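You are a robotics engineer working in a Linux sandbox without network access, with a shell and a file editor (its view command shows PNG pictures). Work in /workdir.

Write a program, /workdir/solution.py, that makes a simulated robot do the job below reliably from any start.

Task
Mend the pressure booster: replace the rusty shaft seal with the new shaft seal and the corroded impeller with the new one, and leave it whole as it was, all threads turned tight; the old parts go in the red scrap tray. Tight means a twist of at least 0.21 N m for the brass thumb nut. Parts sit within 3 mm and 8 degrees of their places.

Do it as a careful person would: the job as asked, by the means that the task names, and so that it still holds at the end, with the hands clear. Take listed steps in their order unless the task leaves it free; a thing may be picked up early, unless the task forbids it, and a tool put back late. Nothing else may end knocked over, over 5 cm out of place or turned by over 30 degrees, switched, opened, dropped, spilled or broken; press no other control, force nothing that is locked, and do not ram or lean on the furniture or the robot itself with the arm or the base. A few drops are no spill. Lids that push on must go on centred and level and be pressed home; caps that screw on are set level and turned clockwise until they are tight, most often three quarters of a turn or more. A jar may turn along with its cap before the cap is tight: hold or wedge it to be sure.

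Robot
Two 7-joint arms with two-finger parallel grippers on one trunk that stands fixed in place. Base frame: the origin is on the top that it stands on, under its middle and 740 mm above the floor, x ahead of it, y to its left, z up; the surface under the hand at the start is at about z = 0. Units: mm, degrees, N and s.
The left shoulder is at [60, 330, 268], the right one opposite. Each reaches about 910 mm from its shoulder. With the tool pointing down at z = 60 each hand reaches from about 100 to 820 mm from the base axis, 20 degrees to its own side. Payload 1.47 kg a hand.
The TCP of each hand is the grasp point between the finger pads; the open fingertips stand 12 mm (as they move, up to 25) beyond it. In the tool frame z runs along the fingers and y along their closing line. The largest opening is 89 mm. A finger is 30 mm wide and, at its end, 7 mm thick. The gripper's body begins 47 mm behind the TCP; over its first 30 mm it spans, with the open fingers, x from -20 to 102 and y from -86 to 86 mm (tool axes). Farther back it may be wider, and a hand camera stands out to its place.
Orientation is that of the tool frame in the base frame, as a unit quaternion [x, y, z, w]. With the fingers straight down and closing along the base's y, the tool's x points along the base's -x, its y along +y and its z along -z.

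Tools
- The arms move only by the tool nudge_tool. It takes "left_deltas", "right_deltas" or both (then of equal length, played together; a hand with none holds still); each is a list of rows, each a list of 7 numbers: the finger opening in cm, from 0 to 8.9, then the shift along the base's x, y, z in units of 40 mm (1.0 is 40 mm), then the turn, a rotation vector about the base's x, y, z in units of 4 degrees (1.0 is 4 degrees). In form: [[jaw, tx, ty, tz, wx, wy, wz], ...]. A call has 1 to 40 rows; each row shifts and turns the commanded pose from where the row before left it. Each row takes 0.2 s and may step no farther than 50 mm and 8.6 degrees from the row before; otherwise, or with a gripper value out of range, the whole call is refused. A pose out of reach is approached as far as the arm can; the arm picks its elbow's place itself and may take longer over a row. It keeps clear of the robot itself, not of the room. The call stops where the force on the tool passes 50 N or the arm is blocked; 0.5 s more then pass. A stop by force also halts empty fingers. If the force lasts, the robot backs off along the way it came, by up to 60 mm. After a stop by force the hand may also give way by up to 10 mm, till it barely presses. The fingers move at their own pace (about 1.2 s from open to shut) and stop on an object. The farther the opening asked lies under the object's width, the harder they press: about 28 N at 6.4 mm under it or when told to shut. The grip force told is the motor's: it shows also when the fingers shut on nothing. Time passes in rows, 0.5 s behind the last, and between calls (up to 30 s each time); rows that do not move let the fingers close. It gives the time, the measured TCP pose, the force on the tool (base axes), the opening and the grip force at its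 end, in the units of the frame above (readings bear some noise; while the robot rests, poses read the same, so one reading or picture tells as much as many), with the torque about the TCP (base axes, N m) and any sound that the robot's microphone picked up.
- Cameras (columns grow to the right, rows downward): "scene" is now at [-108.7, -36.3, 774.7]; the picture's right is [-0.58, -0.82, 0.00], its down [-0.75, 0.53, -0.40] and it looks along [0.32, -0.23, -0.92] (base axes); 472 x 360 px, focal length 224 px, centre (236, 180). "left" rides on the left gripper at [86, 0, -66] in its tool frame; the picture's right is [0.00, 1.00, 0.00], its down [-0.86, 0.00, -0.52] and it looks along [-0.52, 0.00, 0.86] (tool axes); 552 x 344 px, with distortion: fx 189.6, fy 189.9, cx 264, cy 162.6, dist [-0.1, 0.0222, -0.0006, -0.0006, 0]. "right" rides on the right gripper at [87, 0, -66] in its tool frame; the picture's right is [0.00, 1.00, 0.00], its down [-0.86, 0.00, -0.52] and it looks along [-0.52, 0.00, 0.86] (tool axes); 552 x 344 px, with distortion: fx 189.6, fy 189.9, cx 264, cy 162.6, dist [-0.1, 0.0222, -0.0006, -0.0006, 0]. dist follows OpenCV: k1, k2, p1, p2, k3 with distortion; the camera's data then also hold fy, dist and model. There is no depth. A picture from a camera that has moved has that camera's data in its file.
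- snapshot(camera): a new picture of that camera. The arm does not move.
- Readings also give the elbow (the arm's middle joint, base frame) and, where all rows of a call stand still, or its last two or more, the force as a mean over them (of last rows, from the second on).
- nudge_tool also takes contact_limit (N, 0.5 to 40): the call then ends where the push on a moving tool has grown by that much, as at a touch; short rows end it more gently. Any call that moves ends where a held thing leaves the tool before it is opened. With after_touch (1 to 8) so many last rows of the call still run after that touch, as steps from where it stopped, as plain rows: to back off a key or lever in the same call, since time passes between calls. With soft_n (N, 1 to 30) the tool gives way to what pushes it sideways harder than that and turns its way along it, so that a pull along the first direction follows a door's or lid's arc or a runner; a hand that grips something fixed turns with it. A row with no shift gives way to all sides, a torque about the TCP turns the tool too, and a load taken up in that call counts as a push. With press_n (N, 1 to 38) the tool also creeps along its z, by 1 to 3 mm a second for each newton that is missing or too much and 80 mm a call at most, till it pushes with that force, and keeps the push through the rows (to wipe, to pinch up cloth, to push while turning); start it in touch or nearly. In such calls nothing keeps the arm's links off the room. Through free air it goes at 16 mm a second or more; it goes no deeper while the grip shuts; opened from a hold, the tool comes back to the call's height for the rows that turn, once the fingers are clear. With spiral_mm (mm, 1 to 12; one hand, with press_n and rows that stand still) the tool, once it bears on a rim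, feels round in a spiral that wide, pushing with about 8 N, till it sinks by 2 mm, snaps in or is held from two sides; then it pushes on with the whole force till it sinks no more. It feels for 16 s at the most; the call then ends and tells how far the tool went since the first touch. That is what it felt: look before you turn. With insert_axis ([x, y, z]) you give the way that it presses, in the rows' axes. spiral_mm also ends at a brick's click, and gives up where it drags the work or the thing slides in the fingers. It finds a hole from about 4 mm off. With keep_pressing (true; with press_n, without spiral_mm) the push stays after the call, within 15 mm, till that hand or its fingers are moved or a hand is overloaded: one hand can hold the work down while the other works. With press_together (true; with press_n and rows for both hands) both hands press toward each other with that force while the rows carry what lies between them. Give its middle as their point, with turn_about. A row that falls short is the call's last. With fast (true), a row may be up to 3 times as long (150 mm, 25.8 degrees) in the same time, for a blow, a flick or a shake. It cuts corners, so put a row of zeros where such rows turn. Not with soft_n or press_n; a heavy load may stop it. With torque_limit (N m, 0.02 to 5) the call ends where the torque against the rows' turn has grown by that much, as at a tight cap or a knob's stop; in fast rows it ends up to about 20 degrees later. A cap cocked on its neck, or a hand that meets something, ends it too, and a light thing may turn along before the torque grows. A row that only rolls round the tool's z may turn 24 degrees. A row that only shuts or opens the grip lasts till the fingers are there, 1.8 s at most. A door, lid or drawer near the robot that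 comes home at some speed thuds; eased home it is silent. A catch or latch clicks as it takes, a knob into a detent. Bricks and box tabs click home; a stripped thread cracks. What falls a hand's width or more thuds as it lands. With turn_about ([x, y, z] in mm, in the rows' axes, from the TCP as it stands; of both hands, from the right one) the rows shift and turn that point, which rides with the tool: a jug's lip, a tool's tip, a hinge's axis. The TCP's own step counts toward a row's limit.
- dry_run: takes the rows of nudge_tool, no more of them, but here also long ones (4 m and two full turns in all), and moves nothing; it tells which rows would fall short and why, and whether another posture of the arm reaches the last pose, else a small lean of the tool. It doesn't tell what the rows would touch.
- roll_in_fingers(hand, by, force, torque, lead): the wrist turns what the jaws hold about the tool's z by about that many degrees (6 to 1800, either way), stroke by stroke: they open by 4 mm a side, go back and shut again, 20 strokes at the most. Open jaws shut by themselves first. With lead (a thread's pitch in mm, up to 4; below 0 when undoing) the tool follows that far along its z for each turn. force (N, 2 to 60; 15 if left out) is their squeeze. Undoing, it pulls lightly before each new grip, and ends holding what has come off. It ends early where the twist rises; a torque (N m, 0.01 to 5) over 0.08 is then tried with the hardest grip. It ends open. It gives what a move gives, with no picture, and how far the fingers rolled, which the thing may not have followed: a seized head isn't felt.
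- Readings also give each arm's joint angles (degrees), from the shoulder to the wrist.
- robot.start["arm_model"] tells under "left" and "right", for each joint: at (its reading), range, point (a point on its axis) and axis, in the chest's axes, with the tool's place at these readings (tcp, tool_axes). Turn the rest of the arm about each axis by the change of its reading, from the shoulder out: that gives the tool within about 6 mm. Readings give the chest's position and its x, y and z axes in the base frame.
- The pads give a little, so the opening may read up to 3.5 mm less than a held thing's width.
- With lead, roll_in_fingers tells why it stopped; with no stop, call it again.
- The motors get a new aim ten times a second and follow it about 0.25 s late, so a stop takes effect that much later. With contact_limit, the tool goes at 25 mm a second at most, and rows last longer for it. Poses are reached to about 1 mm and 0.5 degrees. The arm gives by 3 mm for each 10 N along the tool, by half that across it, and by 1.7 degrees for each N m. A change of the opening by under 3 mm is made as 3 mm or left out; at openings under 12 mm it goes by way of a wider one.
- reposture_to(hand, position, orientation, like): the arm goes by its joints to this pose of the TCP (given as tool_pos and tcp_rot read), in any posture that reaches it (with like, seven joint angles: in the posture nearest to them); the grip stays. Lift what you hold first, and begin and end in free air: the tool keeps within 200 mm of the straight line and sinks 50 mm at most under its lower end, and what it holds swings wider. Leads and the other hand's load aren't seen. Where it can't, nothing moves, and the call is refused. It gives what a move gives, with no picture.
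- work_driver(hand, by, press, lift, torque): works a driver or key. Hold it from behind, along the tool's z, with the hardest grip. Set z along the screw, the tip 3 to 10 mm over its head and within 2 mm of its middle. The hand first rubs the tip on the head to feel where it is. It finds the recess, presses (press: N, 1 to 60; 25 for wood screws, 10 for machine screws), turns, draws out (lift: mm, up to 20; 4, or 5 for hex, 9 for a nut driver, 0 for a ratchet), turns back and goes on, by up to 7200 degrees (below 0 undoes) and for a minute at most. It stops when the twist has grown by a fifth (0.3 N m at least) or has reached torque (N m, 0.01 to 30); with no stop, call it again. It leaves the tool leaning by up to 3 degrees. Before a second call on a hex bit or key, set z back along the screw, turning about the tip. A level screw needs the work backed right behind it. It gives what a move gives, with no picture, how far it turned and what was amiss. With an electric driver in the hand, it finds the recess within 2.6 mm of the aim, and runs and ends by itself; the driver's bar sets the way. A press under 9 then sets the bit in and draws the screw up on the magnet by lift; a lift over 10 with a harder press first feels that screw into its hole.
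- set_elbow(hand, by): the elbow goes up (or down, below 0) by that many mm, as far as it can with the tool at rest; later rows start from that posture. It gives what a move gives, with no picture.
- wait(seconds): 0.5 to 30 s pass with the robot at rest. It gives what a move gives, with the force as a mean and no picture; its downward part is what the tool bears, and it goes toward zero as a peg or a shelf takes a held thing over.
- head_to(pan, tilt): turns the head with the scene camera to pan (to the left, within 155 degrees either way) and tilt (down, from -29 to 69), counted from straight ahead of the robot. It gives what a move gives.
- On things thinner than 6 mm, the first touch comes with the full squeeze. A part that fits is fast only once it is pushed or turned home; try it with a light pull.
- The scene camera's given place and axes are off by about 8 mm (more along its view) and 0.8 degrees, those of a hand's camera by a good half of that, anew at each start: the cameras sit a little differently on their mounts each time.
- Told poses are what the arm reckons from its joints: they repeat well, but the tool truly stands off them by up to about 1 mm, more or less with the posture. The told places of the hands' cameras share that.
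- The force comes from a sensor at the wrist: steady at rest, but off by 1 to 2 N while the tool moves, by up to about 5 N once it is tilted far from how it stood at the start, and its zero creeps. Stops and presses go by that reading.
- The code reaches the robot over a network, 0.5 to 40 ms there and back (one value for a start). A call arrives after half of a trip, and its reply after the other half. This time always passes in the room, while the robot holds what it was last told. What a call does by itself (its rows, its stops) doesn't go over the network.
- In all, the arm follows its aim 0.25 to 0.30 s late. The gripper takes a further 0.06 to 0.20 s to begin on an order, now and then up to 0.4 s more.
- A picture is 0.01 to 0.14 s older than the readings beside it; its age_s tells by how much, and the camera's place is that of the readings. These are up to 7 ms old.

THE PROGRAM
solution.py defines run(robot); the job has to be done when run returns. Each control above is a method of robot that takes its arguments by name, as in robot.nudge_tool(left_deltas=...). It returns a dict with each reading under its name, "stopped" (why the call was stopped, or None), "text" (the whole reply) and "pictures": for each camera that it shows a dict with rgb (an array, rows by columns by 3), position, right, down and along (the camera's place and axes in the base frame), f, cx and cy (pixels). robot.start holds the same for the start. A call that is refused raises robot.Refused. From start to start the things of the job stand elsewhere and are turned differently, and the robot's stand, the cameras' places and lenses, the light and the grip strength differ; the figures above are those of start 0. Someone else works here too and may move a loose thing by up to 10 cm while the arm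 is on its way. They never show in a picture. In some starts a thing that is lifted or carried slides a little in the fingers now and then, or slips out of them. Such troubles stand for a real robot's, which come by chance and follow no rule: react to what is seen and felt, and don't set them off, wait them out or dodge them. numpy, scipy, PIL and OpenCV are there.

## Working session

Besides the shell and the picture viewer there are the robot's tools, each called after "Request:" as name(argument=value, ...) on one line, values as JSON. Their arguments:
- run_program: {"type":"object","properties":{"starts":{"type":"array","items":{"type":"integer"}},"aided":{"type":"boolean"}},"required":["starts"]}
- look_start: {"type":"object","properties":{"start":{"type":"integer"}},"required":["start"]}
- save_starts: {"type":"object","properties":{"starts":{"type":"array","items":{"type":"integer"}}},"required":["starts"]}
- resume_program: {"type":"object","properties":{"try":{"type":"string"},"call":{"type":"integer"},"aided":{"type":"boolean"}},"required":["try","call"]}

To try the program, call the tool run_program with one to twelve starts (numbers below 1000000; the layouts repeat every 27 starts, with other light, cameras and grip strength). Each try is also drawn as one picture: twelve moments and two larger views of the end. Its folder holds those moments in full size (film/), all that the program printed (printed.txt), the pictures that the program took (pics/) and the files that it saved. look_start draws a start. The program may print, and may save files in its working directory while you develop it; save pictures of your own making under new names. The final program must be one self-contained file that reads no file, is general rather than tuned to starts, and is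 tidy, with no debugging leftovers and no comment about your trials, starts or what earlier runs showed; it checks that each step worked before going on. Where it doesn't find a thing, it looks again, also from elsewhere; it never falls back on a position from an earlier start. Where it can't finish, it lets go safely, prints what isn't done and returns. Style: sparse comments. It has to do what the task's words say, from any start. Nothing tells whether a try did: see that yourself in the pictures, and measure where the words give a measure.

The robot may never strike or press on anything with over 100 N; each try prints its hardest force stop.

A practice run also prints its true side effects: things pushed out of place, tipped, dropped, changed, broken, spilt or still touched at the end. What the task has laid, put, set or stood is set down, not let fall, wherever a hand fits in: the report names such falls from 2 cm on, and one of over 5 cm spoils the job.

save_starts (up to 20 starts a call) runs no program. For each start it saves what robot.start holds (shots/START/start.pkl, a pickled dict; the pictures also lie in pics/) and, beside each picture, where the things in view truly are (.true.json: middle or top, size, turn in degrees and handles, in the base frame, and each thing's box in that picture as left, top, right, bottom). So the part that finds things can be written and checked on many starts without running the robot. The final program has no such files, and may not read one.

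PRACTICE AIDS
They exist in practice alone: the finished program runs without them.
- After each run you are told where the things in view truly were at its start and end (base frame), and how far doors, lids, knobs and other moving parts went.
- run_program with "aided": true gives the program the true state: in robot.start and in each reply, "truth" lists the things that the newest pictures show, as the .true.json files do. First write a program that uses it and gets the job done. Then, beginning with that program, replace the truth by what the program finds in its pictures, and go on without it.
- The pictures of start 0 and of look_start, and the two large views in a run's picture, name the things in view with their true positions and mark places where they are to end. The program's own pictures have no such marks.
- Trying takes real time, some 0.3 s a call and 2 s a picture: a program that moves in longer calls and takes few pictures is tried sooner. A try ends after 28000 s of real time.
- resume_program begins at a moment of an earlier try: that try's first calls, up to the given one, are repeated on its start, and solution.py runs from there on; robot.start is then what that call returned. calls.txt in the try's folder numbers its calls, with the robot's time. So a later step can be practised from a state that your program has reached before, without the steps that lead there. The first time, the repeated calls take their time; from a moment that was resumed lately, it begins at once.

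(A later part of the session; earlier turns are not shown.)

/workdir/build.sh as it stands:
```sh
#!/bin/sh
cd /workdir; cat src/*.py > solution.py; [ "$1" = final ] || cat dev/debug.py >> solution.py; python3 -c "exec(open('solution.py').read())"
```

Request:
resume_program(try="040_start167", call=246, aided=true)

```text
start 167: the program ran to its end; ended at 991 s after 147 calls; force stops 0; side effects: none; picture: runs/041_start167/film.png
truly, at the start (base frame, mm): new shaft seal middle [78.0, 22.0, 11.0], turned 13.0 degrees; new impeller middle [274.0, 341.0, 10.0], turned -9.0 degrees; booster casing middle [147.0, 180.0, 152.0], turned -90.0 degrees; brass thumb nut middle [210.0, 180.0, 172.0], turned -90.0 degrees; brass thumb nut middle [120.0, 235.0, 172.0], turned -90.0 degrees; brass thumb nut middle [120.0, 125.0, 172.0], turned -90.0 degrees; pump scrap top [208.0, -179.0, 4.0], turned -93.0 degrees; booster leaflet middle [466.0, 413.0, 133.0], turned -89.0 degrees; blue float middle [378.0, -40.0, 21.0], turned -79.0 degrees
truly, at the end (base frame, mm): new shaft seal middle [148.0, 180.0, 128.0], turned 44.0 degrees; new impeller middle [148.0, 180.0, 149.0], turned -90.0 degrees; booster casing middle [224.0, 504.0, 40.0], turned 10.0 degrees; brass thumb nut middle [310.0, 174.0, 8.0], turned 167.0 degrees; brass thumb nut middle [184.0, 18.0, 8.0], turned 100.0 degrees; brass thumb nut middle [297.0, 90.0, 8.0], turned -156.0 degrees; rusty shaft seal middle [160.0, -174.0, 15.0], turned -35.0 degrees; corroded impeller middle [242.0, -182.0, 14.0], turned -70.0 degrees; pump scrap top [208.0, -179.0, 4.0], turned -93.0 degrees
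While fitting the new impeller: the fingers met something at the new impeller.
While fitting the new impeller: the fingers met something at the new impeller.
done
```

```bash
cd /workdir; ./build.sh; tail -5 solution.py
```

```text
    def _i(j,r): init(j,r); spy.job=j
    Job.__init__=_i; t=_time.time()
    try: _run(spy)
    except Exception: _log(_tb.format_exc()); raise
    _log('real',_time.time()-t,'cpu',_time.process_time())
```

Request:
run_program(starts=[190,193,200,201,203,204,206,207,208,209,210,211], aided=true)

```text
start 190: the program ran to its end; ended at 926 s after 390 calls; force stops 0; side effects: none; picture: runs/042_start190/film.png
truly, at the start (base frame, mm): new shaft seal middle [228.0, 27.0, 11.0], turned -150.0 degrees; new impeller middle [176.0, 145.0, 10.0], turned 157.0 degrees; booster casing middle [147.0, -120.0, 152.0], turned -90.0 degrees; brass thumb nut middle [210.0, -120.0, 172.0], turned -90.0 degrees; brass thumb nut middle [120.0, -65.0, 172.0], turned -90.0 degrees; brass thumb nut middle [120.0, -175.0, 172.0], turned -90.0 degrees; booster leaflet middle [443.0, 161.0, 133.0], turned -93.0 degrees; grey nozzle strip middle [378.0, -620.0, 8.0], turned -76.0 degrees; blue float middle [378.0, -340.0, 21.0], turned -79.0 degrees; blue nozzle strip middle [478.0, -200.0, 8.0], turned -92.0 degrees
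truly, at the end (base frame, mm): new shaft seal middle [148.0, -120.0, 128.0], turned -94.0 degrees; new impeller middle [148.0, -120.0, 149.0], turned 90.0 degrees; booster casing middle [147.0, -120.0, 152.0], turned -90.0 degrees; brass thumb nut middle [210.0, -120.0, 172.0], turned 160.0 degrees; brass thumb nut middle [120.0, -65.0, 172.0], turned -159.0 degrees; brass thumb nut middle [120.0, -175.0, 172.0], turned 172.0 degrees; rusty shaft seal middle [133.0, -463.0, 15.0], turned 68.0 degrees; corroded impeller middle [63.0, -502.0, 14.0], turned 120.0 degrees; pump scrap top [92.0, -483.0, 4.0], turned -61.0 degrees
The pressure booster is mended.

start 193: the program ran to its end; ended at 968 s after 431 calls; force stops 0; side effects: none; picture: runs/042_start193/film.png
truly, at the start (base frame, mm): new shaft seal middle [126.0, -145.0, 11.0], turned 91.0 degrees; new impeller middle [136.0, -61.0, 10.0], turned 30.0 degrees; booster casing middle [153.0, 120.0, 152.0], turned 90.0 degrees; brass thumb nut middle [90.0, 120.0, 172.0], turned 90.0 degrees; brass thumb nut middle [180.0, 65.0, 172.0], turned 90.0 degrees; brass thumb nut middle [180.0, 175.0, 172.0], turned 90.0 degrees; pump scrap top [241.0, 492.0, 4.0], turned 121.0 degrees
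truly, at the end (base frame, mm): booster casing middle [153.0, 119.0, 152.0], turned 90.0 degrees; brass thumb nut middle [90.0, 120.0, 172.0], turned -24.0 degrees; brass thumb nut middle [180.0, 65.0, 172.0], turned -9.0 degrees; brass thumb nut middle [180.0, 175.0, 172.0], turned -39.0 degrees; rusty shaft seal middle [198.0, 467.0, 15.0], turned -176.0 degrees; corroded impeller middle [270.0, 505.0, 14.0], turned -140.0 degrees; pump scrap top [241.0, 492.0, 4.0], turned 121.0 degrees
The pressure booster is mended.

start 200: the program ran to its end; ended at 982 s after 397 calls; force stops 0; side effects: none; picture: runs/042_start200/film.png
truly, at the start (base frame, mm): new shaft seal middle [270.0, -84.0, 11.0], turned -178.0 degrees; new impeller middle [79.0, 91.0, 10.0], turned 10.0 degrees; booster casing middle [97.0, -170.0, 152.0], turned -90.0 degrees; brass thumb nut middle [160.0, -170.0, 172.0], turned -90.0 degrees; brass thumb nut middle [70.0, -115.0, 172.0], turned -90.0 degrees; brass thumb nut middle [70.0, -225.0, 172.0], turned -90.0 degrees; pump scrap top [22.0, -500.0, 4.0], turned -59.0 degrees; booster leaflet middle [422.0, 76.0, 133.0], turned -83.0 degrees; blue float middle [328.0, -390.0, 21.0], turned -79.0 degrees; blue nozzle strip middle [428.0, -250.0, 8.0], turned -92.0 degrees
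truly, at the end (base frame, mm): new shaft seal middle [98.0, -170.0, 128.0], turned -124.0 degrees; booster casing middle [97.0, -170.0, 152.0], turned -90.0 degrees; brass thumb nut middle [160.0, -170.0, 172.0], turned 162.0 degrees; brass thumb nut middle [70.0, -115.0, 172.0], turned 145.0 degrees; brass thumb nut middle [70.0, -225.0, 172.0], turned 97.0 degrees; rusty shaft seal middle [68.0, -478.0, 15.0], turned 60.0 degrees; corroded impeller middle [-5.0, -519.0, 14.0], turned 70.0 degrees; pump scrap top [22.0, -500.0, 4.0], turned -59.0 degrees
The pressure booster is mended.

start 201: the program ran to its end; ended at 1092 s after 429 calls; force stops 0; side effects: none; picture: runs/042_start201/film.png
truly, at the start (base frame, mm): new shaft seal middle [231.0, -159.0, 11.0], turned -76.0 degrees; new impeller middle [126.0, 21.0, 10.0], turned -40.0 degrees; booster casing middle [97.0, -170.0, 152.0], turned -90.0 degrees; brass thumb nut middle [160.0, -170.0, 172.0], turned -90.0 degrees; brass thumb nut middle [70.0, -115.0, 172.0], turned -90.0 degrees; brass thumb nut middle [70.0, -225.0, 172.0], turned -90.0 degrees; pump scrap top [17.0, -528.0, 4.0], turned -121.0 degrees; booster leaflet middle [427.0, 71.0, 133.0], turned -83.0 degrees; blue float middle [328.0, -390.0, 21.0], turned -79.0 degrees; grey nozzle strip middle [328.0, -670.0, 8.0], turned -76.0 degrees
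truly, at the end (base frame, mm): new shaft seal middle [98.0, -170.0, 128.0], turned 7.0 degrees; booster casing middle [98.0, -170.0, 152.0], turned -90.0 degrees; brass thumb nut middle [160.0, -170.0, 172.0], turned 161.0 degrees; brass thumb nut middle [70.0, -115.0, 172.0], turned 150.0 degrees; brass thumb nut middle [70.0, -225.0, 172.0], turned 98.0 degrees; rusty shaft seal middle [-25.0, -505.0, 15.0], turned -119.0 degrees; corroded impeller middle [49.0, -546.0, 14.0], turned 60.0 degrees; pump scrap top [17.0, -528.0, 4.0], turned -121.0 degrees
While screwing the nuts on: the nut is not where it was.
The pressure booster is mended.

start 203: the program ran to its end; ended at 924 s after 379 calls; force stops 0; side effects: none; picture: runs/042_start203/film.png
truly, at the start (base frame, mm): new shaft seal middle [236.0, 17.0, 11.0], turned 133.0 degrees; new impeller middle [78.0, 152.0, 10.0], turned 142.0 degrees; booster casing middle [147.0, -120.0, 152.0], turned -90.0 degrees; brass thumb nut middle [210.0, -120.0, 172.0], turned -90.0 degrees; brass thumb nut middle [120.0, -65.0, 172.0], turned -90.0 degrees; brass thumb nut middle [120.0, -175.0, 172.0], turned -90.0 degrees; pump scrap top [109.0, -520.0, 4.0], turned -72.0 degrees; booster leaflet middle [421.0, 157.0, 133.0], turned -86.0 degrees; grey nozzle strip middle [378.0, -620.0, 8.0], turned -76.0 degrees
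truly, at the end (base frame, mm): new shaft seal middle [148.0, -120.0, 128.0], turned 132.0 degrees; new impeller middle [148.0, -120.0, 149.0], turned -90.0 degrees; booster casing middle [147.0, -120.0, 152.0], turned -90.0 degrees; brass thumb nut middle [210.0, -120.0, 172.0], turned 162.0 degrees; brass thumb nut middle [120.0, -65.0, 172.0], turned -179.0 degrees; brass thumb nut middle [120.0, -175.0, 172.0], turned 155.0 degrees; rusty shaft seal middle [156.0, -506.0, 15.0], turned 135.0 degrees; corroded impeller middle [82.0, -535.0, 14.0], turned 110.0 degrees; pump scrap top [109.0, -520.0, 4.0], turned -72.0 degrees
The pressure booster is mended.

start 204: the program ran to its end; ended at 930 s after 395 calls; force stops 0; side effects: none; picture: runs/042_start204/film.png
truly, at the start (base frame, mm): new shaft seal middle [270.0, -75.0, 11.0], turned 172.0 degrees; new impeller middle [184.0, -273.0, 10.0], turned 67.0 degrees; booster casing middle [153.0, -80.0, 152.0], turned 90.0 degrees; brass thumb nut middle [90.0, -80.0, 172.0], turned 90.0 degrees; brass thumb nut middle [180.0, -135.0, 172.0], turned 90.0 degrees; brass thumb nut middle [180.0, -25.0, 172.0], turned 90.0 degrees; pump scrap top [144.0, 152.0, 4.0], turned 99.0 degrees
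truly, at the end (base frame, mm): 
While fitting the new impeller: the new impeller slipped out of the fingers.
While fitting the new impeller: the new impeller slipped out of the fingers.
While fitting the new impeller: there is no room to stand the new impeller up.
While fitting the new impeller: there is no room to stand the new impeller up.
While fitting the new impeller: there is no room to stand the new impeller up.
While fitting the new impeller: there is no room to stand the new impeller up.
While fitting the new impeller: there is no room to stand the new impeller up.
Not done: fitting the new impeller and all that follows it.

start 206: the program ran to its end; ended at 1197 s after 485 calls; force stops 0; side effects: none; picture: runs/042_start206/film.png
truly, at the start (base frame, mm): new shaft seal middle [30.0, 189.0, 11.0], turned 41.0 degrees; new impeller middle [254.0, 325.0, 10.0], turned -59.0 degrees; booster casing middle [147.0, 180.0, 152.0], turned -90.0 degrees; brass thumb nut middle [210.0, 180.0, 172.0], turned -90.0 degrees; brass thumb nut middle [120.0, 235.0, 172.0], turned -90.0 degrees; brass thumb nut middle [120.0, 125.0, 172.0], turned -90.0 degrees; pump scrap top [218.0, -162.0, 4.0], turned -118.0 degrees; booster leaflet middle [451.0, 416.0, 133.0], turned -84.0 degrees; blue float middle [378.0, -40.0, 21.0], turned -79.0 degrees
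truly, at the end (base frame, mm): booster casing middle [147.0, 180.0, 152.0], turned -90.0 degrees; brass thumb nut middle [210.0, 180.0, 172.0], turned 150.0 degrees; brass thumb nut middle [120.0, 235.0, 172.0], turned 86.0 degrees; brass thumb nut middle [120.0, 125.0, 172.0], turned 165.0 degrees; rusty shaft seal middle [176.0, -141.0, 15.0], turned -65.0 degrees; corroded impeller middle [249.0, -177.0, 14.0], turned -70.0 degrees; pump scrap top [218.0, -162.0, 4.0], turned -118.0 degrees; booster leaflet middle [451.0, 416.0, 133.0], turned -84.0 degrees
While taking the nuts off: the nut slipped out of the fingers.
The pressure booster is mended.

start 207: the program ran to its end; ended at 1186 s after 494 calls; force stops 0; side effects: none; picture: runs/042_start207/film.png
truly, at the start (base frame, mm): new shaft seal middle [198.0, 363.0, 11.0], turned 67.0 degrees; new impeller middle [293.0, 111.0, 10.0], turned -3.0 degrees; booster casing middle [147.0, 180.0, 152.0], turned -90.0 degrees; brass thumb nut middle [210.0, 180.0, 172.0], turned -90.0 degrees; brass thumb nut middle [120.0, 235.0, 172.0], turned -90.0 degrees; brass thumb nut middle [120.0, 125.0, 172.0], turned -90.0 degrees; pump scrap top [231.0, -182.0, 4.0], turned -77.0 degrees; booster leaflet middle [360.0, 529.0, 133.0], turned -88.0 degrees; blue float middle [378.0, -40.0, 21.0], turned -79.0 degrees; blue nozzle strip middle [478.0, 100.0, 8.0], turned -92.0 degrees
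truly, at the end (base frame, mm): booster casing middle [147.0, 179.0, 152.0], turned -90.0 degrees; brass thumb nut middle [210.0, 180.0, 172.0], turned 151.0 degrees; brass thumb nut middle [120.0, 235.0, 172.0], turned -86.0 degrees; brass thumb nut middle [120.0, 125.0, 172.0], turned 164.0 degrees; rusty shaft seal middle [279.0, -171.0, 15.0], turned -25.0 degrees; corroded impeller middle [200.0, -191.0, 14.0], turned -70.0 degrees; pump scrap top [231.0, -182.0, 4.0], turned -77.0 degrees
While taking the nuts off: the arm fell short.
While fitting the new seal: there is no room for the hand with the new seal.
The pressure booster is mended.

start 208: the program ran to its end; ended at 1183 s after 473 calls; force stops 0; side effects: none; picture: runs/042_start208/film.png
truly, at the start (base frame, mm): new shaft seal middle [302.0, 122.0, 11.0], turned 171.0 degrees; new impeller middle [172.0, 384.0, 10.0], turned 177.0 degrees; booster casing middle [147.0, 180.0, 152.0], turned -90.0 degrees; brass thumb nut middle [210.0, 180.0, 172.0], turned -90.0 degrees; brass thumb nut middle [120.0, 235.0, 172.0], turned -90.0 degrees; brass thumb nut middle [120.0, 125.0, 172.0], turned -90.0 degrees; pump scrap top [101.0, -183.0, 4.0], turned -96.0 degrees; booster leaflet middle [354.0, 494.0, 133.0], turned -83.0 degrees; blue float middle [378.0, -40.0, 21.0], turned -79.0 degrees
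truly, at the end (base frame, mm): booster casing middle [146.0, 179.0, 152.0], turned -90.0 degrees; brass thumb nut middle [210.0, 180.0, 172.0], turned 151.0 degrees; brass thumb nut middle [120.0, 235.0, 172.0], turned -135.0 degrees; brass thumb nut middle [120.0, 125.0, 172.0], turned 165.0 degrees; rusty shaft seal middle [53.0, -172.0, 15.0], turned 58.0 degrees; corroded impeller middle [133.0, -177.0, 14.0], turned 0.0 degrees; pump scrap top [101.0, -183.0, 4.0], turned -96.0 degrees
While screwing the nuts on: the fingers did not get the nut.
The pressure booster is mended.

start 209: the program ran to its end; ended at 1359 s after 536 calls; force stops 0; side effects: none; picture: runs/042_start209/film.png
truly, at the start (base frame, mm): new shaft seal middle [44.0, 198.0, 11.0], turned 150.0 degrees; new impeller middle [226.0, 49.0, 10.0], turned -32.0 degrees; booster casing middle [147.0, -120.0, 152.0], turned -90.0 degrees; brass thumb nut middle [210.0, -120.0, 172.0], turned -90.0 degrees; brass thumb nut middle [120.0, -65.0, 172.0], turned -90.0 degrees; brass thumb nut middle [120.0, -175.0, 172.0], turned -90.0 degrees; pump scrap top [187.0, -495.0, 4.0], turned -108.0 degrees; blue float middle [378.0, -340.0, 21.0], turned -79.0 degrees; booster leaflet middle [445.0, 170.0, 133.0], turned -97.0 degrees
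truly, at the end (base frame, mm): new impeller middle [148.0, -120.0, 149.0], turned -90.0 degrees; booster casing middle [147.0, -120.0, 152.0], turned -90.0 degrees; brass thumb nut middle [210.0, -120.0, 172.0], turned -64.0 degrees; brass thumb nut middle [120.0, -65.0, 172.0], turned 177.0 degrees; brass thumb nut middle [120.0, -175.0, 172.0], turned 169.0 degrees; rusty shaft seal middle [141.0, -481.0, 15.0], turned 140.0 degrees; corroded impeller middle [214.0, -510.0, 14.0], turned 130.0 degrees; pump scrap top [187.0, -495.0, 4.0], turned -108.0 degrees; booster leaflet middle [445.0, 170.0, 133.0], turned -97.0 degrees
While taking the nuts off: the nut slipped out of the fingers.
While taking the casing off: the casing did not come down on its place.
While scrapping the corroded impeller: the old impeller slipped out of the fingers.
While fitting the new seal: the new seal slipped out of the fingers.
While fitting the new seal: the fingers did not get the new seal.
The pressure booster is mended.

start 210: the program ran to its end; ended at 888 s after 378 calls; force stops 0; side effects: none; picture: runs/042_start210/film.png
truly, at the start (base frame, mm): new shaft seal middle [166.0, 42.0, 11.0], turned 34.0 degrees; new impeller middle [318.0, -207.0, 10.0], turned -174.0 degrees; booster casing middle [147.0, -120.0, 152.0], turned -90.0 degrees; brass thumb nut middle [210.0, -120.0, 172.0], turned -90.0 degrees; brass thumb nut middle [120.0, -65.0, 172.0], turned -90.0 degrees; brass thumb nut middle [120.0, -175.0, 172.0], turned -90.0 degrees; pump scrap top [177.0, -523.0, 4.0], turned -122.0 degrees; blue float middle [378.0, -340.0, 21.0], turned -79.0 degrees; booster leaflet middle [435.0, 139.0, 133.0], turned -75.0 degrees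; grey nozzle strip middle [378.0, -620.0, 8.0], turned -76.0 degrees
truly, at the end (base frame, mm): new shaft seal middle [148.0, -120.0, 128.0], turned -23.0 degrees; new impeller middle [148.0, -120.0, 149.0], turned -90.0 degrees; booster casing middle [147.0, -119.0, 152.0], turned -90.0 degrees; brass thumb nut middle [210.0, -120.0, 172.0], turned 158.0 degrees; brass thumb nut middle [120.0, -65.0, 172.0], turned -178.0 degrees; brass thumb nut middle [120.0, -175.0, 172.0], turned 173.0 degrees; rusty shaft seal middle [136.0, -497.0, 15.0], turned 127.0 degrees; corroded impeller middle [206.0, -543.0, 14.0], turned 120.0 degrees; pump scrap top [177.0, -523.0, 4.0], turned -122.0 degrees
The pressure booster is mended.

start 211: the program ran to its end; ended at 1050 s after 426 calls; force stops 0; side effects: none; picture: runs/042_start211/film.png
truly, at the start (base frame, mm): new shaft seal middle [91.0, 49.0, 11.0], turned -37.0 degrees; new impeller middle [206.0, -57.0, 10.0], turned 106.0 degrees; booster casing middle [97.0, -170.0, 152.0], turned -90.0 degrees; brass thumb nut middle [160.0, -170.0, 172.0], turned -90.0 degrees; brass thumb nut middle [70.0, -115.0, 172.0], turned -90.0 degrees; brass thumb nut middle [70.0, -225.0, 172.0], turned -90.0 degrees; pump scrap top [27.0, -545.0, 4.0], turned -70.0 degrees; booster leaflet middle [427.0, 70.0, 133.0], turned -95.0 degrees; blue float middle [328.0, -390.0, 21.0], turned -79.0 degrees; grey nozzle strip middle [328.0, -670.0, 8.0], turned -76.0 degrees
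truly, at the end (base frame, mm): new shaft seal middle [98.0, -170.0, 128.0], turned -24.0 degrees; new impeller middle [98.0, -170.0, 149.0], turned 90.0 degrees; booster casing middle [97.0, -170.0, 152.0], turned -90.0 degrees; brass thumb nut middle [160.0, -170.0, 172.0], turned 164.0 degrees; brass thumb nut middle [70.0, -115.0, 172.0], turned 145.0 degrees; brass thumb nut middle [70.0, -225.0, 172.0], turned 54.0 degrees; rusty shaft seal middle [71.0, -529.0, 15.0], turned 0.0 degrees; corroded impeller middle [-2.0, -563.0, 14.0], turned 80.0 degrees; pump scrap top [27.0, -545.0, 4.0], turned -70.0 degrees
The pressure booster is mended.
```

```bash
cd /workdir; ./at 042_start204 1 8 4 220; echo ......; ./at 042_start204 2 14 4 220; echo ....; ./at 042_start204 3 25 8 260
```

```text
221 pick.descend 515.5 [217.8 -285.0 93.9] F [0.4 0.3 0.1] Tz 0.01 gap 32.8 N0
222 take_up.pick.look SNAP
 > search 1 130 1.88 [185.7 -273.0 0.0 67.0] 0.72 [165.1 -270.5 0.0 150.0]
 > see new impeller True [185.2 -273.1 0.0 61.7]
223 pick.settle 516.7 [199.3 -280.8 50.7] F [0.2 0.2 -0.1] Tz -0.01 gap 32.8 N0
224 pick.settle 517.5 [199.3 -280.1 52.2] F [0.1 0.2 0.1] Tz -0.01 gap 32.8 N0
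225 take_up.pick 518.9 [192.9 -278.0 38.6] F [0.1 0.3 0.0] Tz 0.00 gap 32.8 N0
226 pick.grip 520.4 [193.7 -278.0 38.7] F [0.4 0.3 0.1] Tz 0.01 gap 20.2 N19
 # new impeller [184 -273 10] 61 0
227 take_up.pick 521.4 [193.4 -278.0 46.2] F [0.2 0.4 -1.3] Tz 0.01 gap 20.2 N19
 # new impeller [184 -273 17] 61 0
228 pick.rise 522.6 [230.4 -296.8 136.2] F [-0.1 0.5 -0.3] Tz 0.00 gap 15.1 N0 STOP4 the held thing left the tool
 # new impeller [196 -276 10] 62 0
PRINT While fitting the new impeller: the new impeller slipped out of the fingers.
229 recover.let_go 523.8 [230.7 -296.8 136.1] F [0.0 0.3 -0.1] Tz -0.01 gap 36.0 N0
230 let_go.rise 534.4 [317.1 -342.7 366.8] F [0.1 0.1 0.1] Tz -0.01 gap 36.0 N0
231 look_from.travel.swing_to 540.8 [227.6 -273.8 368.7] F [0.2 0.1 0.0] Tz -0.03 gap 36.0 N0
232 seek.look_from.look SNAP
......
268 put_aside.set_down 634.4 [291.0 -448.3 83.3] F [0.1 0.1 -1.1] Tz -0.02 gap 20.2 N18
 # new impeller [282 -450 55] 10 0
269 put_aside.set_down 637.0 [270.1 -453.6 46.6] F [0.1 0.1 -1.3] Tz -0.01 gap 20.2 N19
 # new impeller [261 -455 18] 10 0
270 set_down.touch 639.1 [270.3 -453.3 38.2] F [-0.2 0.0 0.4] Tz -0.03 gap 20.2 N19 STOP8 touch; the commanded pose now lies on the row's line as far along as the tool got
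 # new impeller [261 -455 10] 10 0
271 set_down.release 640.2 [270.3 -453.3 38.1] F [0.1 -0.1 0.0] Tz -0.03 gap 32.8 N0
272 set_down.rise 643.4 [419.4 -425.8 366.5] F [0.2 0.1 -0.1] Tz -0.02 gap 32.8 N0
273 fetch.pick 644.2 [419.5 -425.4 367.1] F [0.0 0.1 0.0] Tz -0.02 gap 32.8 N0
274 hover.travel.swing_to 646.1 [262.4 -454.2 369.0] F [0.1 0.2 -0.1] Tz -0.02 gap 32.8 N0
 > approach new impeller True (0 0)
276 pick.descend 657.9 [262.2 -453.9 88.8] F [0.0 0.1 0.2] Tz -0.02 gap 32.8 N0
277 fetch.pick.look SNAP
 > search 1 130 1.89 [261.3 -454.3 0.0 9.0] 0.62 [263.8 -433.0 0.0 114.0]
 > see new impeller True [260.9 -454.4 0.0 8.8]
278 pick.settle 659.1 [260.6 -454.2 53.7] F [0.1 0.2 0.1] Tz -0.02 gap 32.8 N0
279 fetch.pick 660.7 [261.6 -454.7 34.7] F [0.0 0.2 -0.1] Tz -0.02 gap 32.8 N0
280 pick.grip 662.2 [261.5 -454.7 34.6] F [0.0 0.7 0.5] Tz 0.00 gap 20.2 N19
 # new impeller [261 -455 10] 8 0
281 fetch.pick 663.4 [261.5 -455.0 42.8] F [-0.4 0.0 -1.9] Tz -0.02 gap 20.2 N19
 # new impeller [261 -455 18] 8 0
282 pick.rise 665.4 [261.1 -452.8 234.3] F [0.1 0.2 0.0] Tz -0.03 gap 15.1 N0 heard: thud STOP8 the held thing left the tool
 # new impeller [284 -513 12] 71 168
PRINT While fitting the new impeller: the new impeller slipped out of the fingers.
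283 recover.let_go 666.8 [261.1 -452.8 234.2] F [0.0 0.2 -0.1] Tz -0.03 gap 36.0 N0
 # new impeller [282 -514 10] 71 180
284 let_go.rise 672.7 [259.9 -451.8 369.0] F [0.0 0.0 0.1] Tz -0.02 gap 36.0 N0
285 look_from.travel.swing_to 676.7 [278.4 -443.5 368.8] F [-0.1 0.0 0.1] Tz -0.02 gap 36.0 N0
286 seek.look_from.look SNAP
....
291 look_from.travel.swing_to 684.1 [260.8 -472.7 369.0] F [-0.1 0.1 0.0] Tz -0.02 gap 36.0 N0
292 seek.look_from.look SNAP
 > search 4 600 1.48 [283.3 -512.4 0.0 68.0] 0.72 [265.8 -511.1 0.0 170.0]
 > search 4 72
 > search 4 52 0.34 [254.3 -544.4 52.0 154.0]
293 hover.travel.swing_to 691.6 [283.3 -512.1 368.5] F [0.1 0.1 -0.1] Tz -0.03 gap 36.0 N0
295 look_closely.descend 702.0 [283.0 -511.8 123.9] F [0.1 0.2 0.2] Tz -0.02 gap 36.0 N0
296 examine.look_closely.look SNAP
297 hover.rise 704.4 [283.3 -511.5 368.5] F [-0.1 0.3 -0.3] Tz -0.01 gap 36.0 N0
298 hover.travel.swing_to 707.5 [283.4 -512.2 369.1] F [0.1 0.1 0.0] Tz -0.02 gap 36.0 N0
300 look_closely.descend 717.9 [283.2 -512.4 124.2] F [-0.1 0.0 0.2] Tz -0.02 gap 36.0 N0
301 examine.look_closely.look SNAP
302 hover.rise 720.3 [283.2 -512.0 368.6] F [-0.1 0.1 -0.3] Tz -0.01 gap 36.0 N0
303 hover.travel.swing_to 723.5 [283.4 -512.8 368.9] F [0.2 0.1 -0.2] Tz -0.02 gap 36.0 N0
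305 look_closely.descend 733.9 [283.3 -512.2 123.3] F [0.0 0.1 0.0] Tz -0.03 gap 36.0 N0
306 examine.look_closely.look SNAP
 > match 3 180 1.28 [282.8 -512.9 0.0 72.0]
 > match 3 180 1.94 [282.8 -512.9 0.0 72.0]
 > seek new impeller [282.8 -512.9 0.0 72.0] True
 > free_spots new impeller [-2.4 -559.3] [262.6 -454.3] [-32.4 -624.3] [-152.4 -624.3]
307 pick.rise 736.8 [283.6 -512.5 369.4] F [0.0 0.0 -0.2] Tz -0.02 gap 36.0 N0
308 take_up.pick 738.4 [283.3 -512.5 369.5] F [0.2 0.0 -0.2] Tz -0.02 gap 83.9 N0
309 hover.travel.swing_to 740.8 [282.9 -513.3 369.3] F [0.1 0.1 -0.2] Tz -0.03 gap 83.9 N0
 > approach new impeller True (330 0)
311 pick.descend 753.1 [282.5 -512.3 77.9] F [0.0 0.0 0.0] Tz -0.03 gap 83.9 N0
312 pick.settle 753.8 [283.1 -513.2 54.0] F [0.2 0.1 0.2] Tz -0.01 gap 83.9 N0
313 take_up.pick 756.0 [283.0 -513.8 23.6] F [0.0 0.0 -0.1] Tz -0.03 gap 83.9 N0
314 pick.grip 757.9 [282.9 -513.8 23.6] F [0.1 -0.1 0.1] Tz -0.02 gap 71.6 N18
315 take_up.pick 759.1 [283.0 -513.3 32.0] F [0.2 0.0 -1.4] Tz -0.02 gap 71.6 N19
 # new impeller [282 -514 18] 67 180
316 pick.rise 761.2 [281.7 -512.6 253.2] F [0.2 -0.1 -1.5] Tz -0.03 gap 71.6 N18
 # new impeller [281 -513 239] 67 180
 > free_spots new impeller [-2.4 -559.3] [262.6 -454.3] [-27.4 -619.3] [-152.4 -624.3] [-187.4 -624.3] [-27.4 -584.3] [-117.4 -634.3] [-62.4 -634.3] [-87.4 -609.3] [-22.4 -654.3] [-212.4 -649.3]
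PRINT While fitting the new impeller: there is no room to stand the new impeller up.
 > free_spots new impeller [-2.4 -559.3] [262.6 -454.3] [-32.4 -624.3] [-152.4 -624.3]
317 hover.travel.swing_to 764.9 [206.8 -457.9 369.2] F [0.5 -0.1 -1.5] Tz -0.03 gap 71.3 N17
 # new impeller [207 -458 354] -19 180
318 hover.travel.swing_to 766.9 [1.0 -515.9 369.5] F [0.2 0.1 -1.6] Tz -0.03 gap 71.3 N17
 # new impeller [1 -516 354] -86 180
319 hover.travel.swing_to 768.2 [-32.0 -624.8 253.9] F [0.2 -0.2 -1.4] Tz -0.03 gap 70.9 N18
 # new impeller [-32 -624 239] -98 180
 > slide new impeller 0 0
321 let_go.set_down 770.2 [-33.0 -623.1 68.2] F [0.0 0.2 -1.5] Tz -0.03 gap 70.9 N17
 # new impeller [-33 -622 53] -98 180
322 let_go.set_down 772.6 [-32.3 -624.0 31.3] F [0.2 0.1 -1.4] Tz -0.04 gap 70.6 N16
 # new impeller [-32 -623 16] -102 180
323 set_down.touch 774.5 [-32.3 -624.7 25.4] F [0.4 0.6 0.3] Tz -0.04 gap 70.6 N16 STOP7 touch; the commanded pose now lies on the row's line as far along as the tool got
 # new impeller [-32 -624 10] -101 180
324 set_down.release 775.7 [-32.3 -624.7 25.4] F [0.1 0.0 0.0] Tz -0.03 gap 83.9 N0
```

View /workdir/runs/042_start204/film.png

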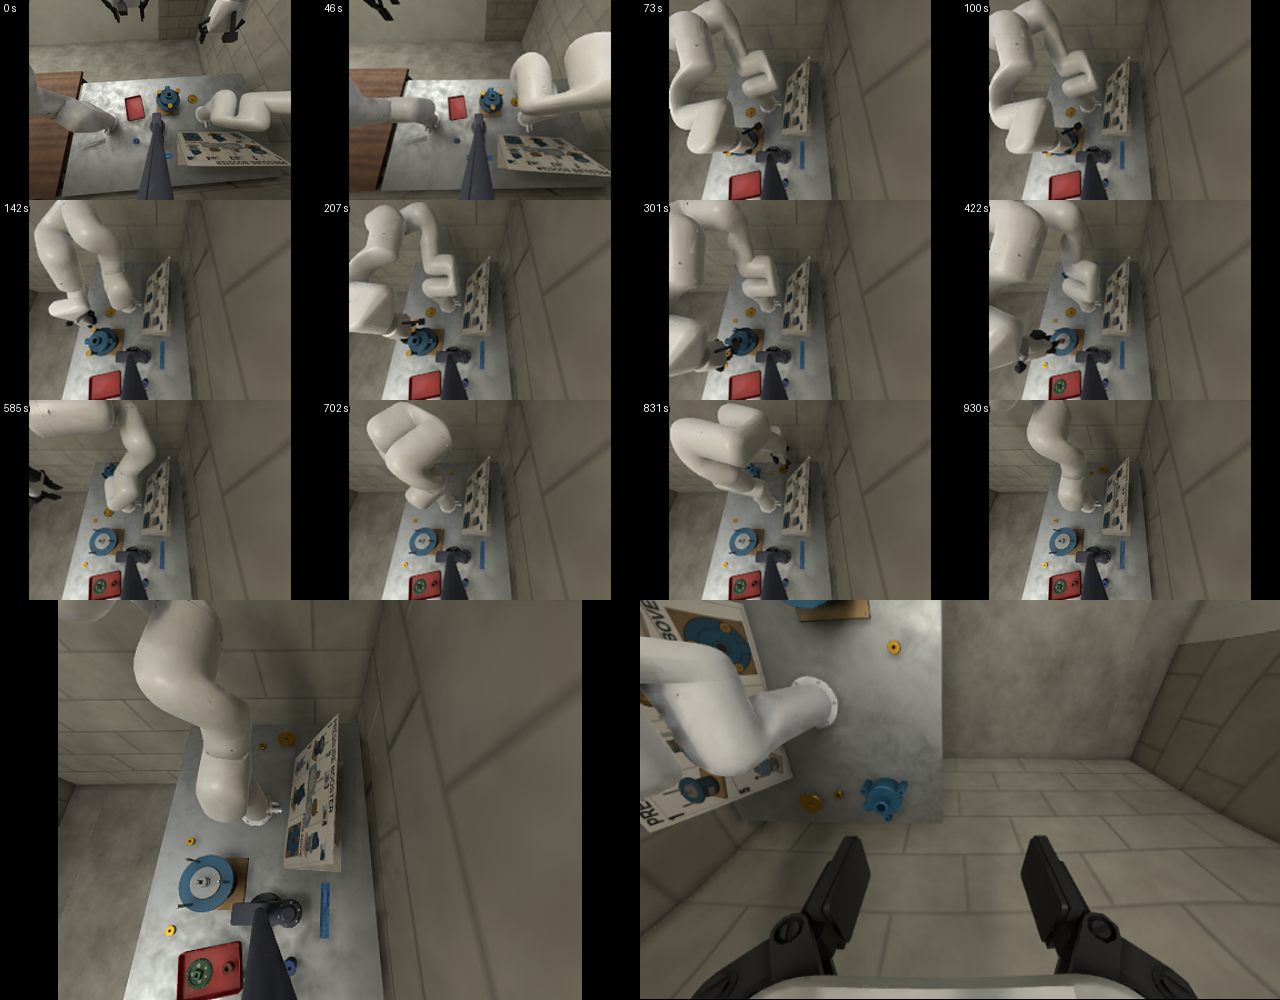

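```bash
cd /workdir; ./at 042_start207 1 5 3 300; echo ......; ./at 042_start207 2 30 22 200
```

```text
61 unscrew.settle 143.4 [120.3 232.7 222.3] F [-0.1 -0.2 -0.6] Tz 0.00 gap 36.0 N0
62 take_off.unscrew 144.8 [119.5 233.2 193.2] F [0.2 0.2 -0.5] Tz 0.01 gap 36.0 N0
63 feel_nut.swivel 147.2 [120.7 234.7 192.9] F [0.3 1.9 -0.2] Tz 0.00 gap 27.2 N28
64 unscrew.feel_nut 148.1 [120.7 234.7 192.9] F [0.1 0.1 -0.4] Tz 0.00 gap 36.4 N0
65 feel_nut.swivel 149.7 [118.4 232.2 192.5] F [0.1 -0.1 -0.4] Tz 0.00 gap 36.4 N0 left hand out of reach approached as far as the arm can: row 5 (row 5: the arm would meet the robot's body; short by 0.0 mm and 6.0 degrees)
PRINT While taking the nuts off: the arm fell short.
66 recover.let_go 150.9 [118.4 232.2 192.4] F [0.1 0.1 -0.4] Tz 0.00 gap 44.4 N0
67 let_go.rise 158.6 [122.1 204.9 369.0] F [-0.3 0.1 -0.2] Tz -0.01 gap 44.4 N0
68 take_off.unscrew 159.6 [122.0 205.4 368.8] F [-0.1 0.1 -0.4] Tz -0.01 gap 36.4 N0
......
212 scrap.find_tray.look SNAP
 > search 1 600 1.94 [231.5 -182.9 0.0 14.0] 1.94 [231.5 -182.9 0.0 13.0]
213 fetch.pick 508.8 [277.8 -169.2 368.7] F [0.3 -0.2 -0.4] Tz 0.01 gap 39.6 N0
 > approach new seal False None
 > free_spots new seal [146.5 -44.5] [381.5 180.5] [386.5 60.5] [411.5 245.5] [216.5 -49.5] [321.5 20.5]
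214 take_up.pick 509.9 [277.8 -169.2 368.7] F [0.2 -0.4 -0.5] Tz 0.01 gap 39.6 N0
215 hover.travel.swing_to 513.8 [147.2 155.7 368.9] F [0.4 -0.1 -0.1] Tz 0.02 gap 39.6 N0
216 hover.travel.swing_to 516.6 [199.0 467.2 368.7] F [0.2 0.0 -0.1] Tz 0.01 gap 39.6 N0
217 hover.travel.swing_to 518.1 [279.2 504.8 367.5] F [0.4 -1.0 -0.4] Tz -0.04 gap 39.6 N0
 > approach new seal True (60 25)
219 pick.descend 531.0 [210.3 392.8 88.9] F [0.9 -0.6 0.1] Tz -0.05 gap 39.6 N0
220 take_up.pick.look SNAP
 > search 1 130 1.93 [196.5 361.8 0.0 -1.0] 1.57 [215.2 388.0 0.0 -1.0]
 > see new seal True [197.0 362.2 0.0 -1.0]
221 pick.settle 532.1 [205.9 377.3 53.6] F [0.5 -0.3 0.1] Tz -0.03 gap 39.6 N0
222 take_up.pick 533.9 [201.2 369.2 33.7] F [0.7 -0.7 -0.3] Tz -0.04 gap 39.6 N0
223 pick.grip 535.5 [201.1 369.1 33.7] F [0.5 -0.9 -0.1] Tz -0.04 gap 27.2 N18
224 take_up.pick 536.6 [201.8 369.1 42.0] F [0.4 -0.9 -0.3] Tz -0.04 gap 27.2 N18
 # new shaft seal [198 363 19] 67 0
225 pick.rise 538.8 [251.1 450.7 247.8] F [0.7 -0.4 -0.1] Tz -0.05 gap 27.2 N18
 # new shaft seal [247 444 225] 67 0
226 hover.travel.swing_to 540.3 [199.6 466.1 369.3] F [0.1 -0.3 -0.3] Tz 0.01 gap 27.2 N19
 # new shaft seal [202 468 346] 53 25
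227 hover.travel.swing_to 543.0 [173.3 171.5 368.7] F [0.4 0.0 -0.6] Tz 0.00 gap 27.2 N19
 # new shaft seal [175 169 345] -46 25
228 hover.travel.swing_to 545.1 [252.7 -63.5 247.6] F [-0.2 -0.1 -0.4] Tz 0.01 gap 27.2 N18
 # new shaft seal [245 -62 225] -2 0
230 set_down.slide.look SNAP
 > slide new seal -1.0 -0.0
231 put_aside.set_down 547.1 [175.1 -49.2 78.0] F [0.1 0.0 -0.6] Tz 0.01 gap 27.2 N19
 # new shaft seal [168 -48 55] -2 0
232 put_aside.set_down 549.7 [153.8 -46.2 40.7] F [0.3 0.1 -0.1] Tz 0.03 gap 27.2 N19
 # new shaft seal [147 -45 18] -2 0
233 set_down.touch 551.7 [155.4 -45.7 33.5] F [0.0 -0.4 0.2] Tz 0.00 gap 27.2 N19 STOP8 touch; the commanded pose now lies on the row's line as far along as the tool got
 # new shaft seal [148 -45 11] -3 0
234 set_down.release 552.9 [155.4 -45.7 33.4] F [0.2 -0.3 -0.2] Tz 0.00 gap 39.6 N0
235 set_down.rise 556.1 [308.5 -72.9 367.1] F [0.0 -0.3 0.0] Tz -0.01 gap 39.6 N0
236 fetch.pick 556.9 [308.0 -72.8 367.4] F [-0.1 -0.4 -0.1] Tz -0.02 gap 39.6 N0
237 hover.travel.swing_to 558.5 [146.5 -43.6 368.2] F [-0.1 0.1 -0.4] Tz 0.01 gap 39.6 N0
 > approach new seal True (10 0)
239 pick.descend 570.4 [145.8 -44.7 84.7] F [0.3 -0.3 -0.1] Tz 0.01 gap 39.6 N0
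 # new shaft seal [103 8 11] -3 0
240 fetch.pick.look SNAP
 > search 1 130 1.94 [100.9 9.3 0.0 1.0] 1.34 [32.7 19.9 0.0 1.0]
 > see new seal True [101.2 9.4 0.0 1.0]
241 pick.rise 573.0 [146.7 -45.1 368.4] F [-0.2 -0.3 -0.3] Tz 0.01 gap 39.6 N0
242 fetch.pick 573.8 [146.9 -45.3 368.7] F [0.0 -0.3 -0.3] Tz 0.01 gap 39.6 N0
 > approach new seal False (10 0)
PRINT While fitting the new seal: there is no room for the hand with the new seal.
243 recover.let_go 574.7 [146.9 -45.2 368.7] F [-0.1 -0.1 -0.1] Tz 0.01 gap 39.6 N0
244 fetch.pick 575.5 [146.9 -45.2 368.7] F [0.0 -0.1 -0.1] Tz 0.01 gap 39.6 N0
 > approach new seal False (10 0)
 > free_spots new seal [146.5 -44.5] [381.5 180.5] [386.5 60.5] [411.5 245.5] [216.5 -49.5] [321.5 20.5]
245 take_up.pick 576.5 [146.9 -45.2 368.7] F [0.1 0.1 -0.3] Tz 0.01 gap 39.6 N0
246 hover.travel.swing_to 579.2 [262.8 -16.3 367.3] F [0.2 0.0 0.0] Tz 0.01 gap 39.6 N0
 > approach new seal True (350 25)
248 pick.descend 592.2 [135.2 5.4 88.0] F [0.5 -0.1 -0.3] Tz 0.01 gap 39.6 N0
249 take_up.pick.look SNAP
 > search 1 130 1.84 [101.2 8.8 0.0 -1.0] 1.40 [131.2 10.1 0.0 -1.0]
 > see new seal True [101.3 8.5 0.0 -1.0]
250 pick.settle 593.2 [119.4 5.4 54.0] F [0.3 0.0 -0.1] Tz 0.01 gap 39.6 N0
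251 pick.settle 594.0 [118.4 5.2 54.1] F [0.0 -0.1 -0.2] Tz 0.01 gap 39.6 N0
252 take_up.pick 595.8 [109.0 6.9 34.3] F [0.5 -0.5 -0.3] Tz -0.01 gap 39.6 N0
253 pick.grip 597.1 [109.3 7.3 34.1] F [-0.2 -0.3 -0.2] Tz -0.01 gap 27.2 N18
 # new shaft seal [103 8 11] -4 0
254 take_up.pick 598.3 [109.4 6.7 42.5] F [0.2 -0.1 -0.9] Tz 0.00 gap 27.2 N19
 # new shaft seal [103 8 19] -4 0
255 pick.rise 600.5 [203.5 -10.1 247.6] F [0.4 0.2 -0.4] Tz 0.03 gap 27.2 N18
 # new shaft seal [197 -9 225] -4 0
256 hover.travel.swing_to 602.0 [252.7 -63.8 246.9] F [-0.1 0.1 -0.2] Tz 0.02 gap 27.2 N18
 # new shaft seal [246 -63 224] -3 1
258 set_down.slide.look SNAP
 > slide new seal -0.5 -0.0
259 put_aside.set_down 604.0 [174.4 -49.5 78.7] F [0.3 0.0 -0.3] Tz 0.02 gap 27.2 N19
 # new shaft seal [168 -48 56] -3 1
260 put_aside.set_down 606.6 [154.4 -45.1 41.7] F [0.0 -0.2 -0.3] Tz 0.00 gap 27.2 N18
 # new shaft seal [148 -44 19] -3 1
261 set_down.touch 608.5 [155.4 -46.2 34.1] F [0.0 -0.2 0.3] Tz 0.01 gap 27.2 N19 STOP7 touch; the commanded pose now lies on the row's line as far along as the tool got
 # new shaft seal [149 -45 11] -3 0
262 set_down.release 609.7 [155.4 -46.1 34.0] F [0.1 -0.3 0.0] Tz 0.00 gap 39.6 N0
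263 set_down.rise 612.9 [308.6 -72.8 367.4] F [-0.1 0.2 -0.5] Tz 0.02 gap 39.6 N0
264 fetch.pick 613.6 [308.2 -72.8 367.3] F [0.1 0.2 -0.4] Tz 0.01 gap 39.6 N0
```

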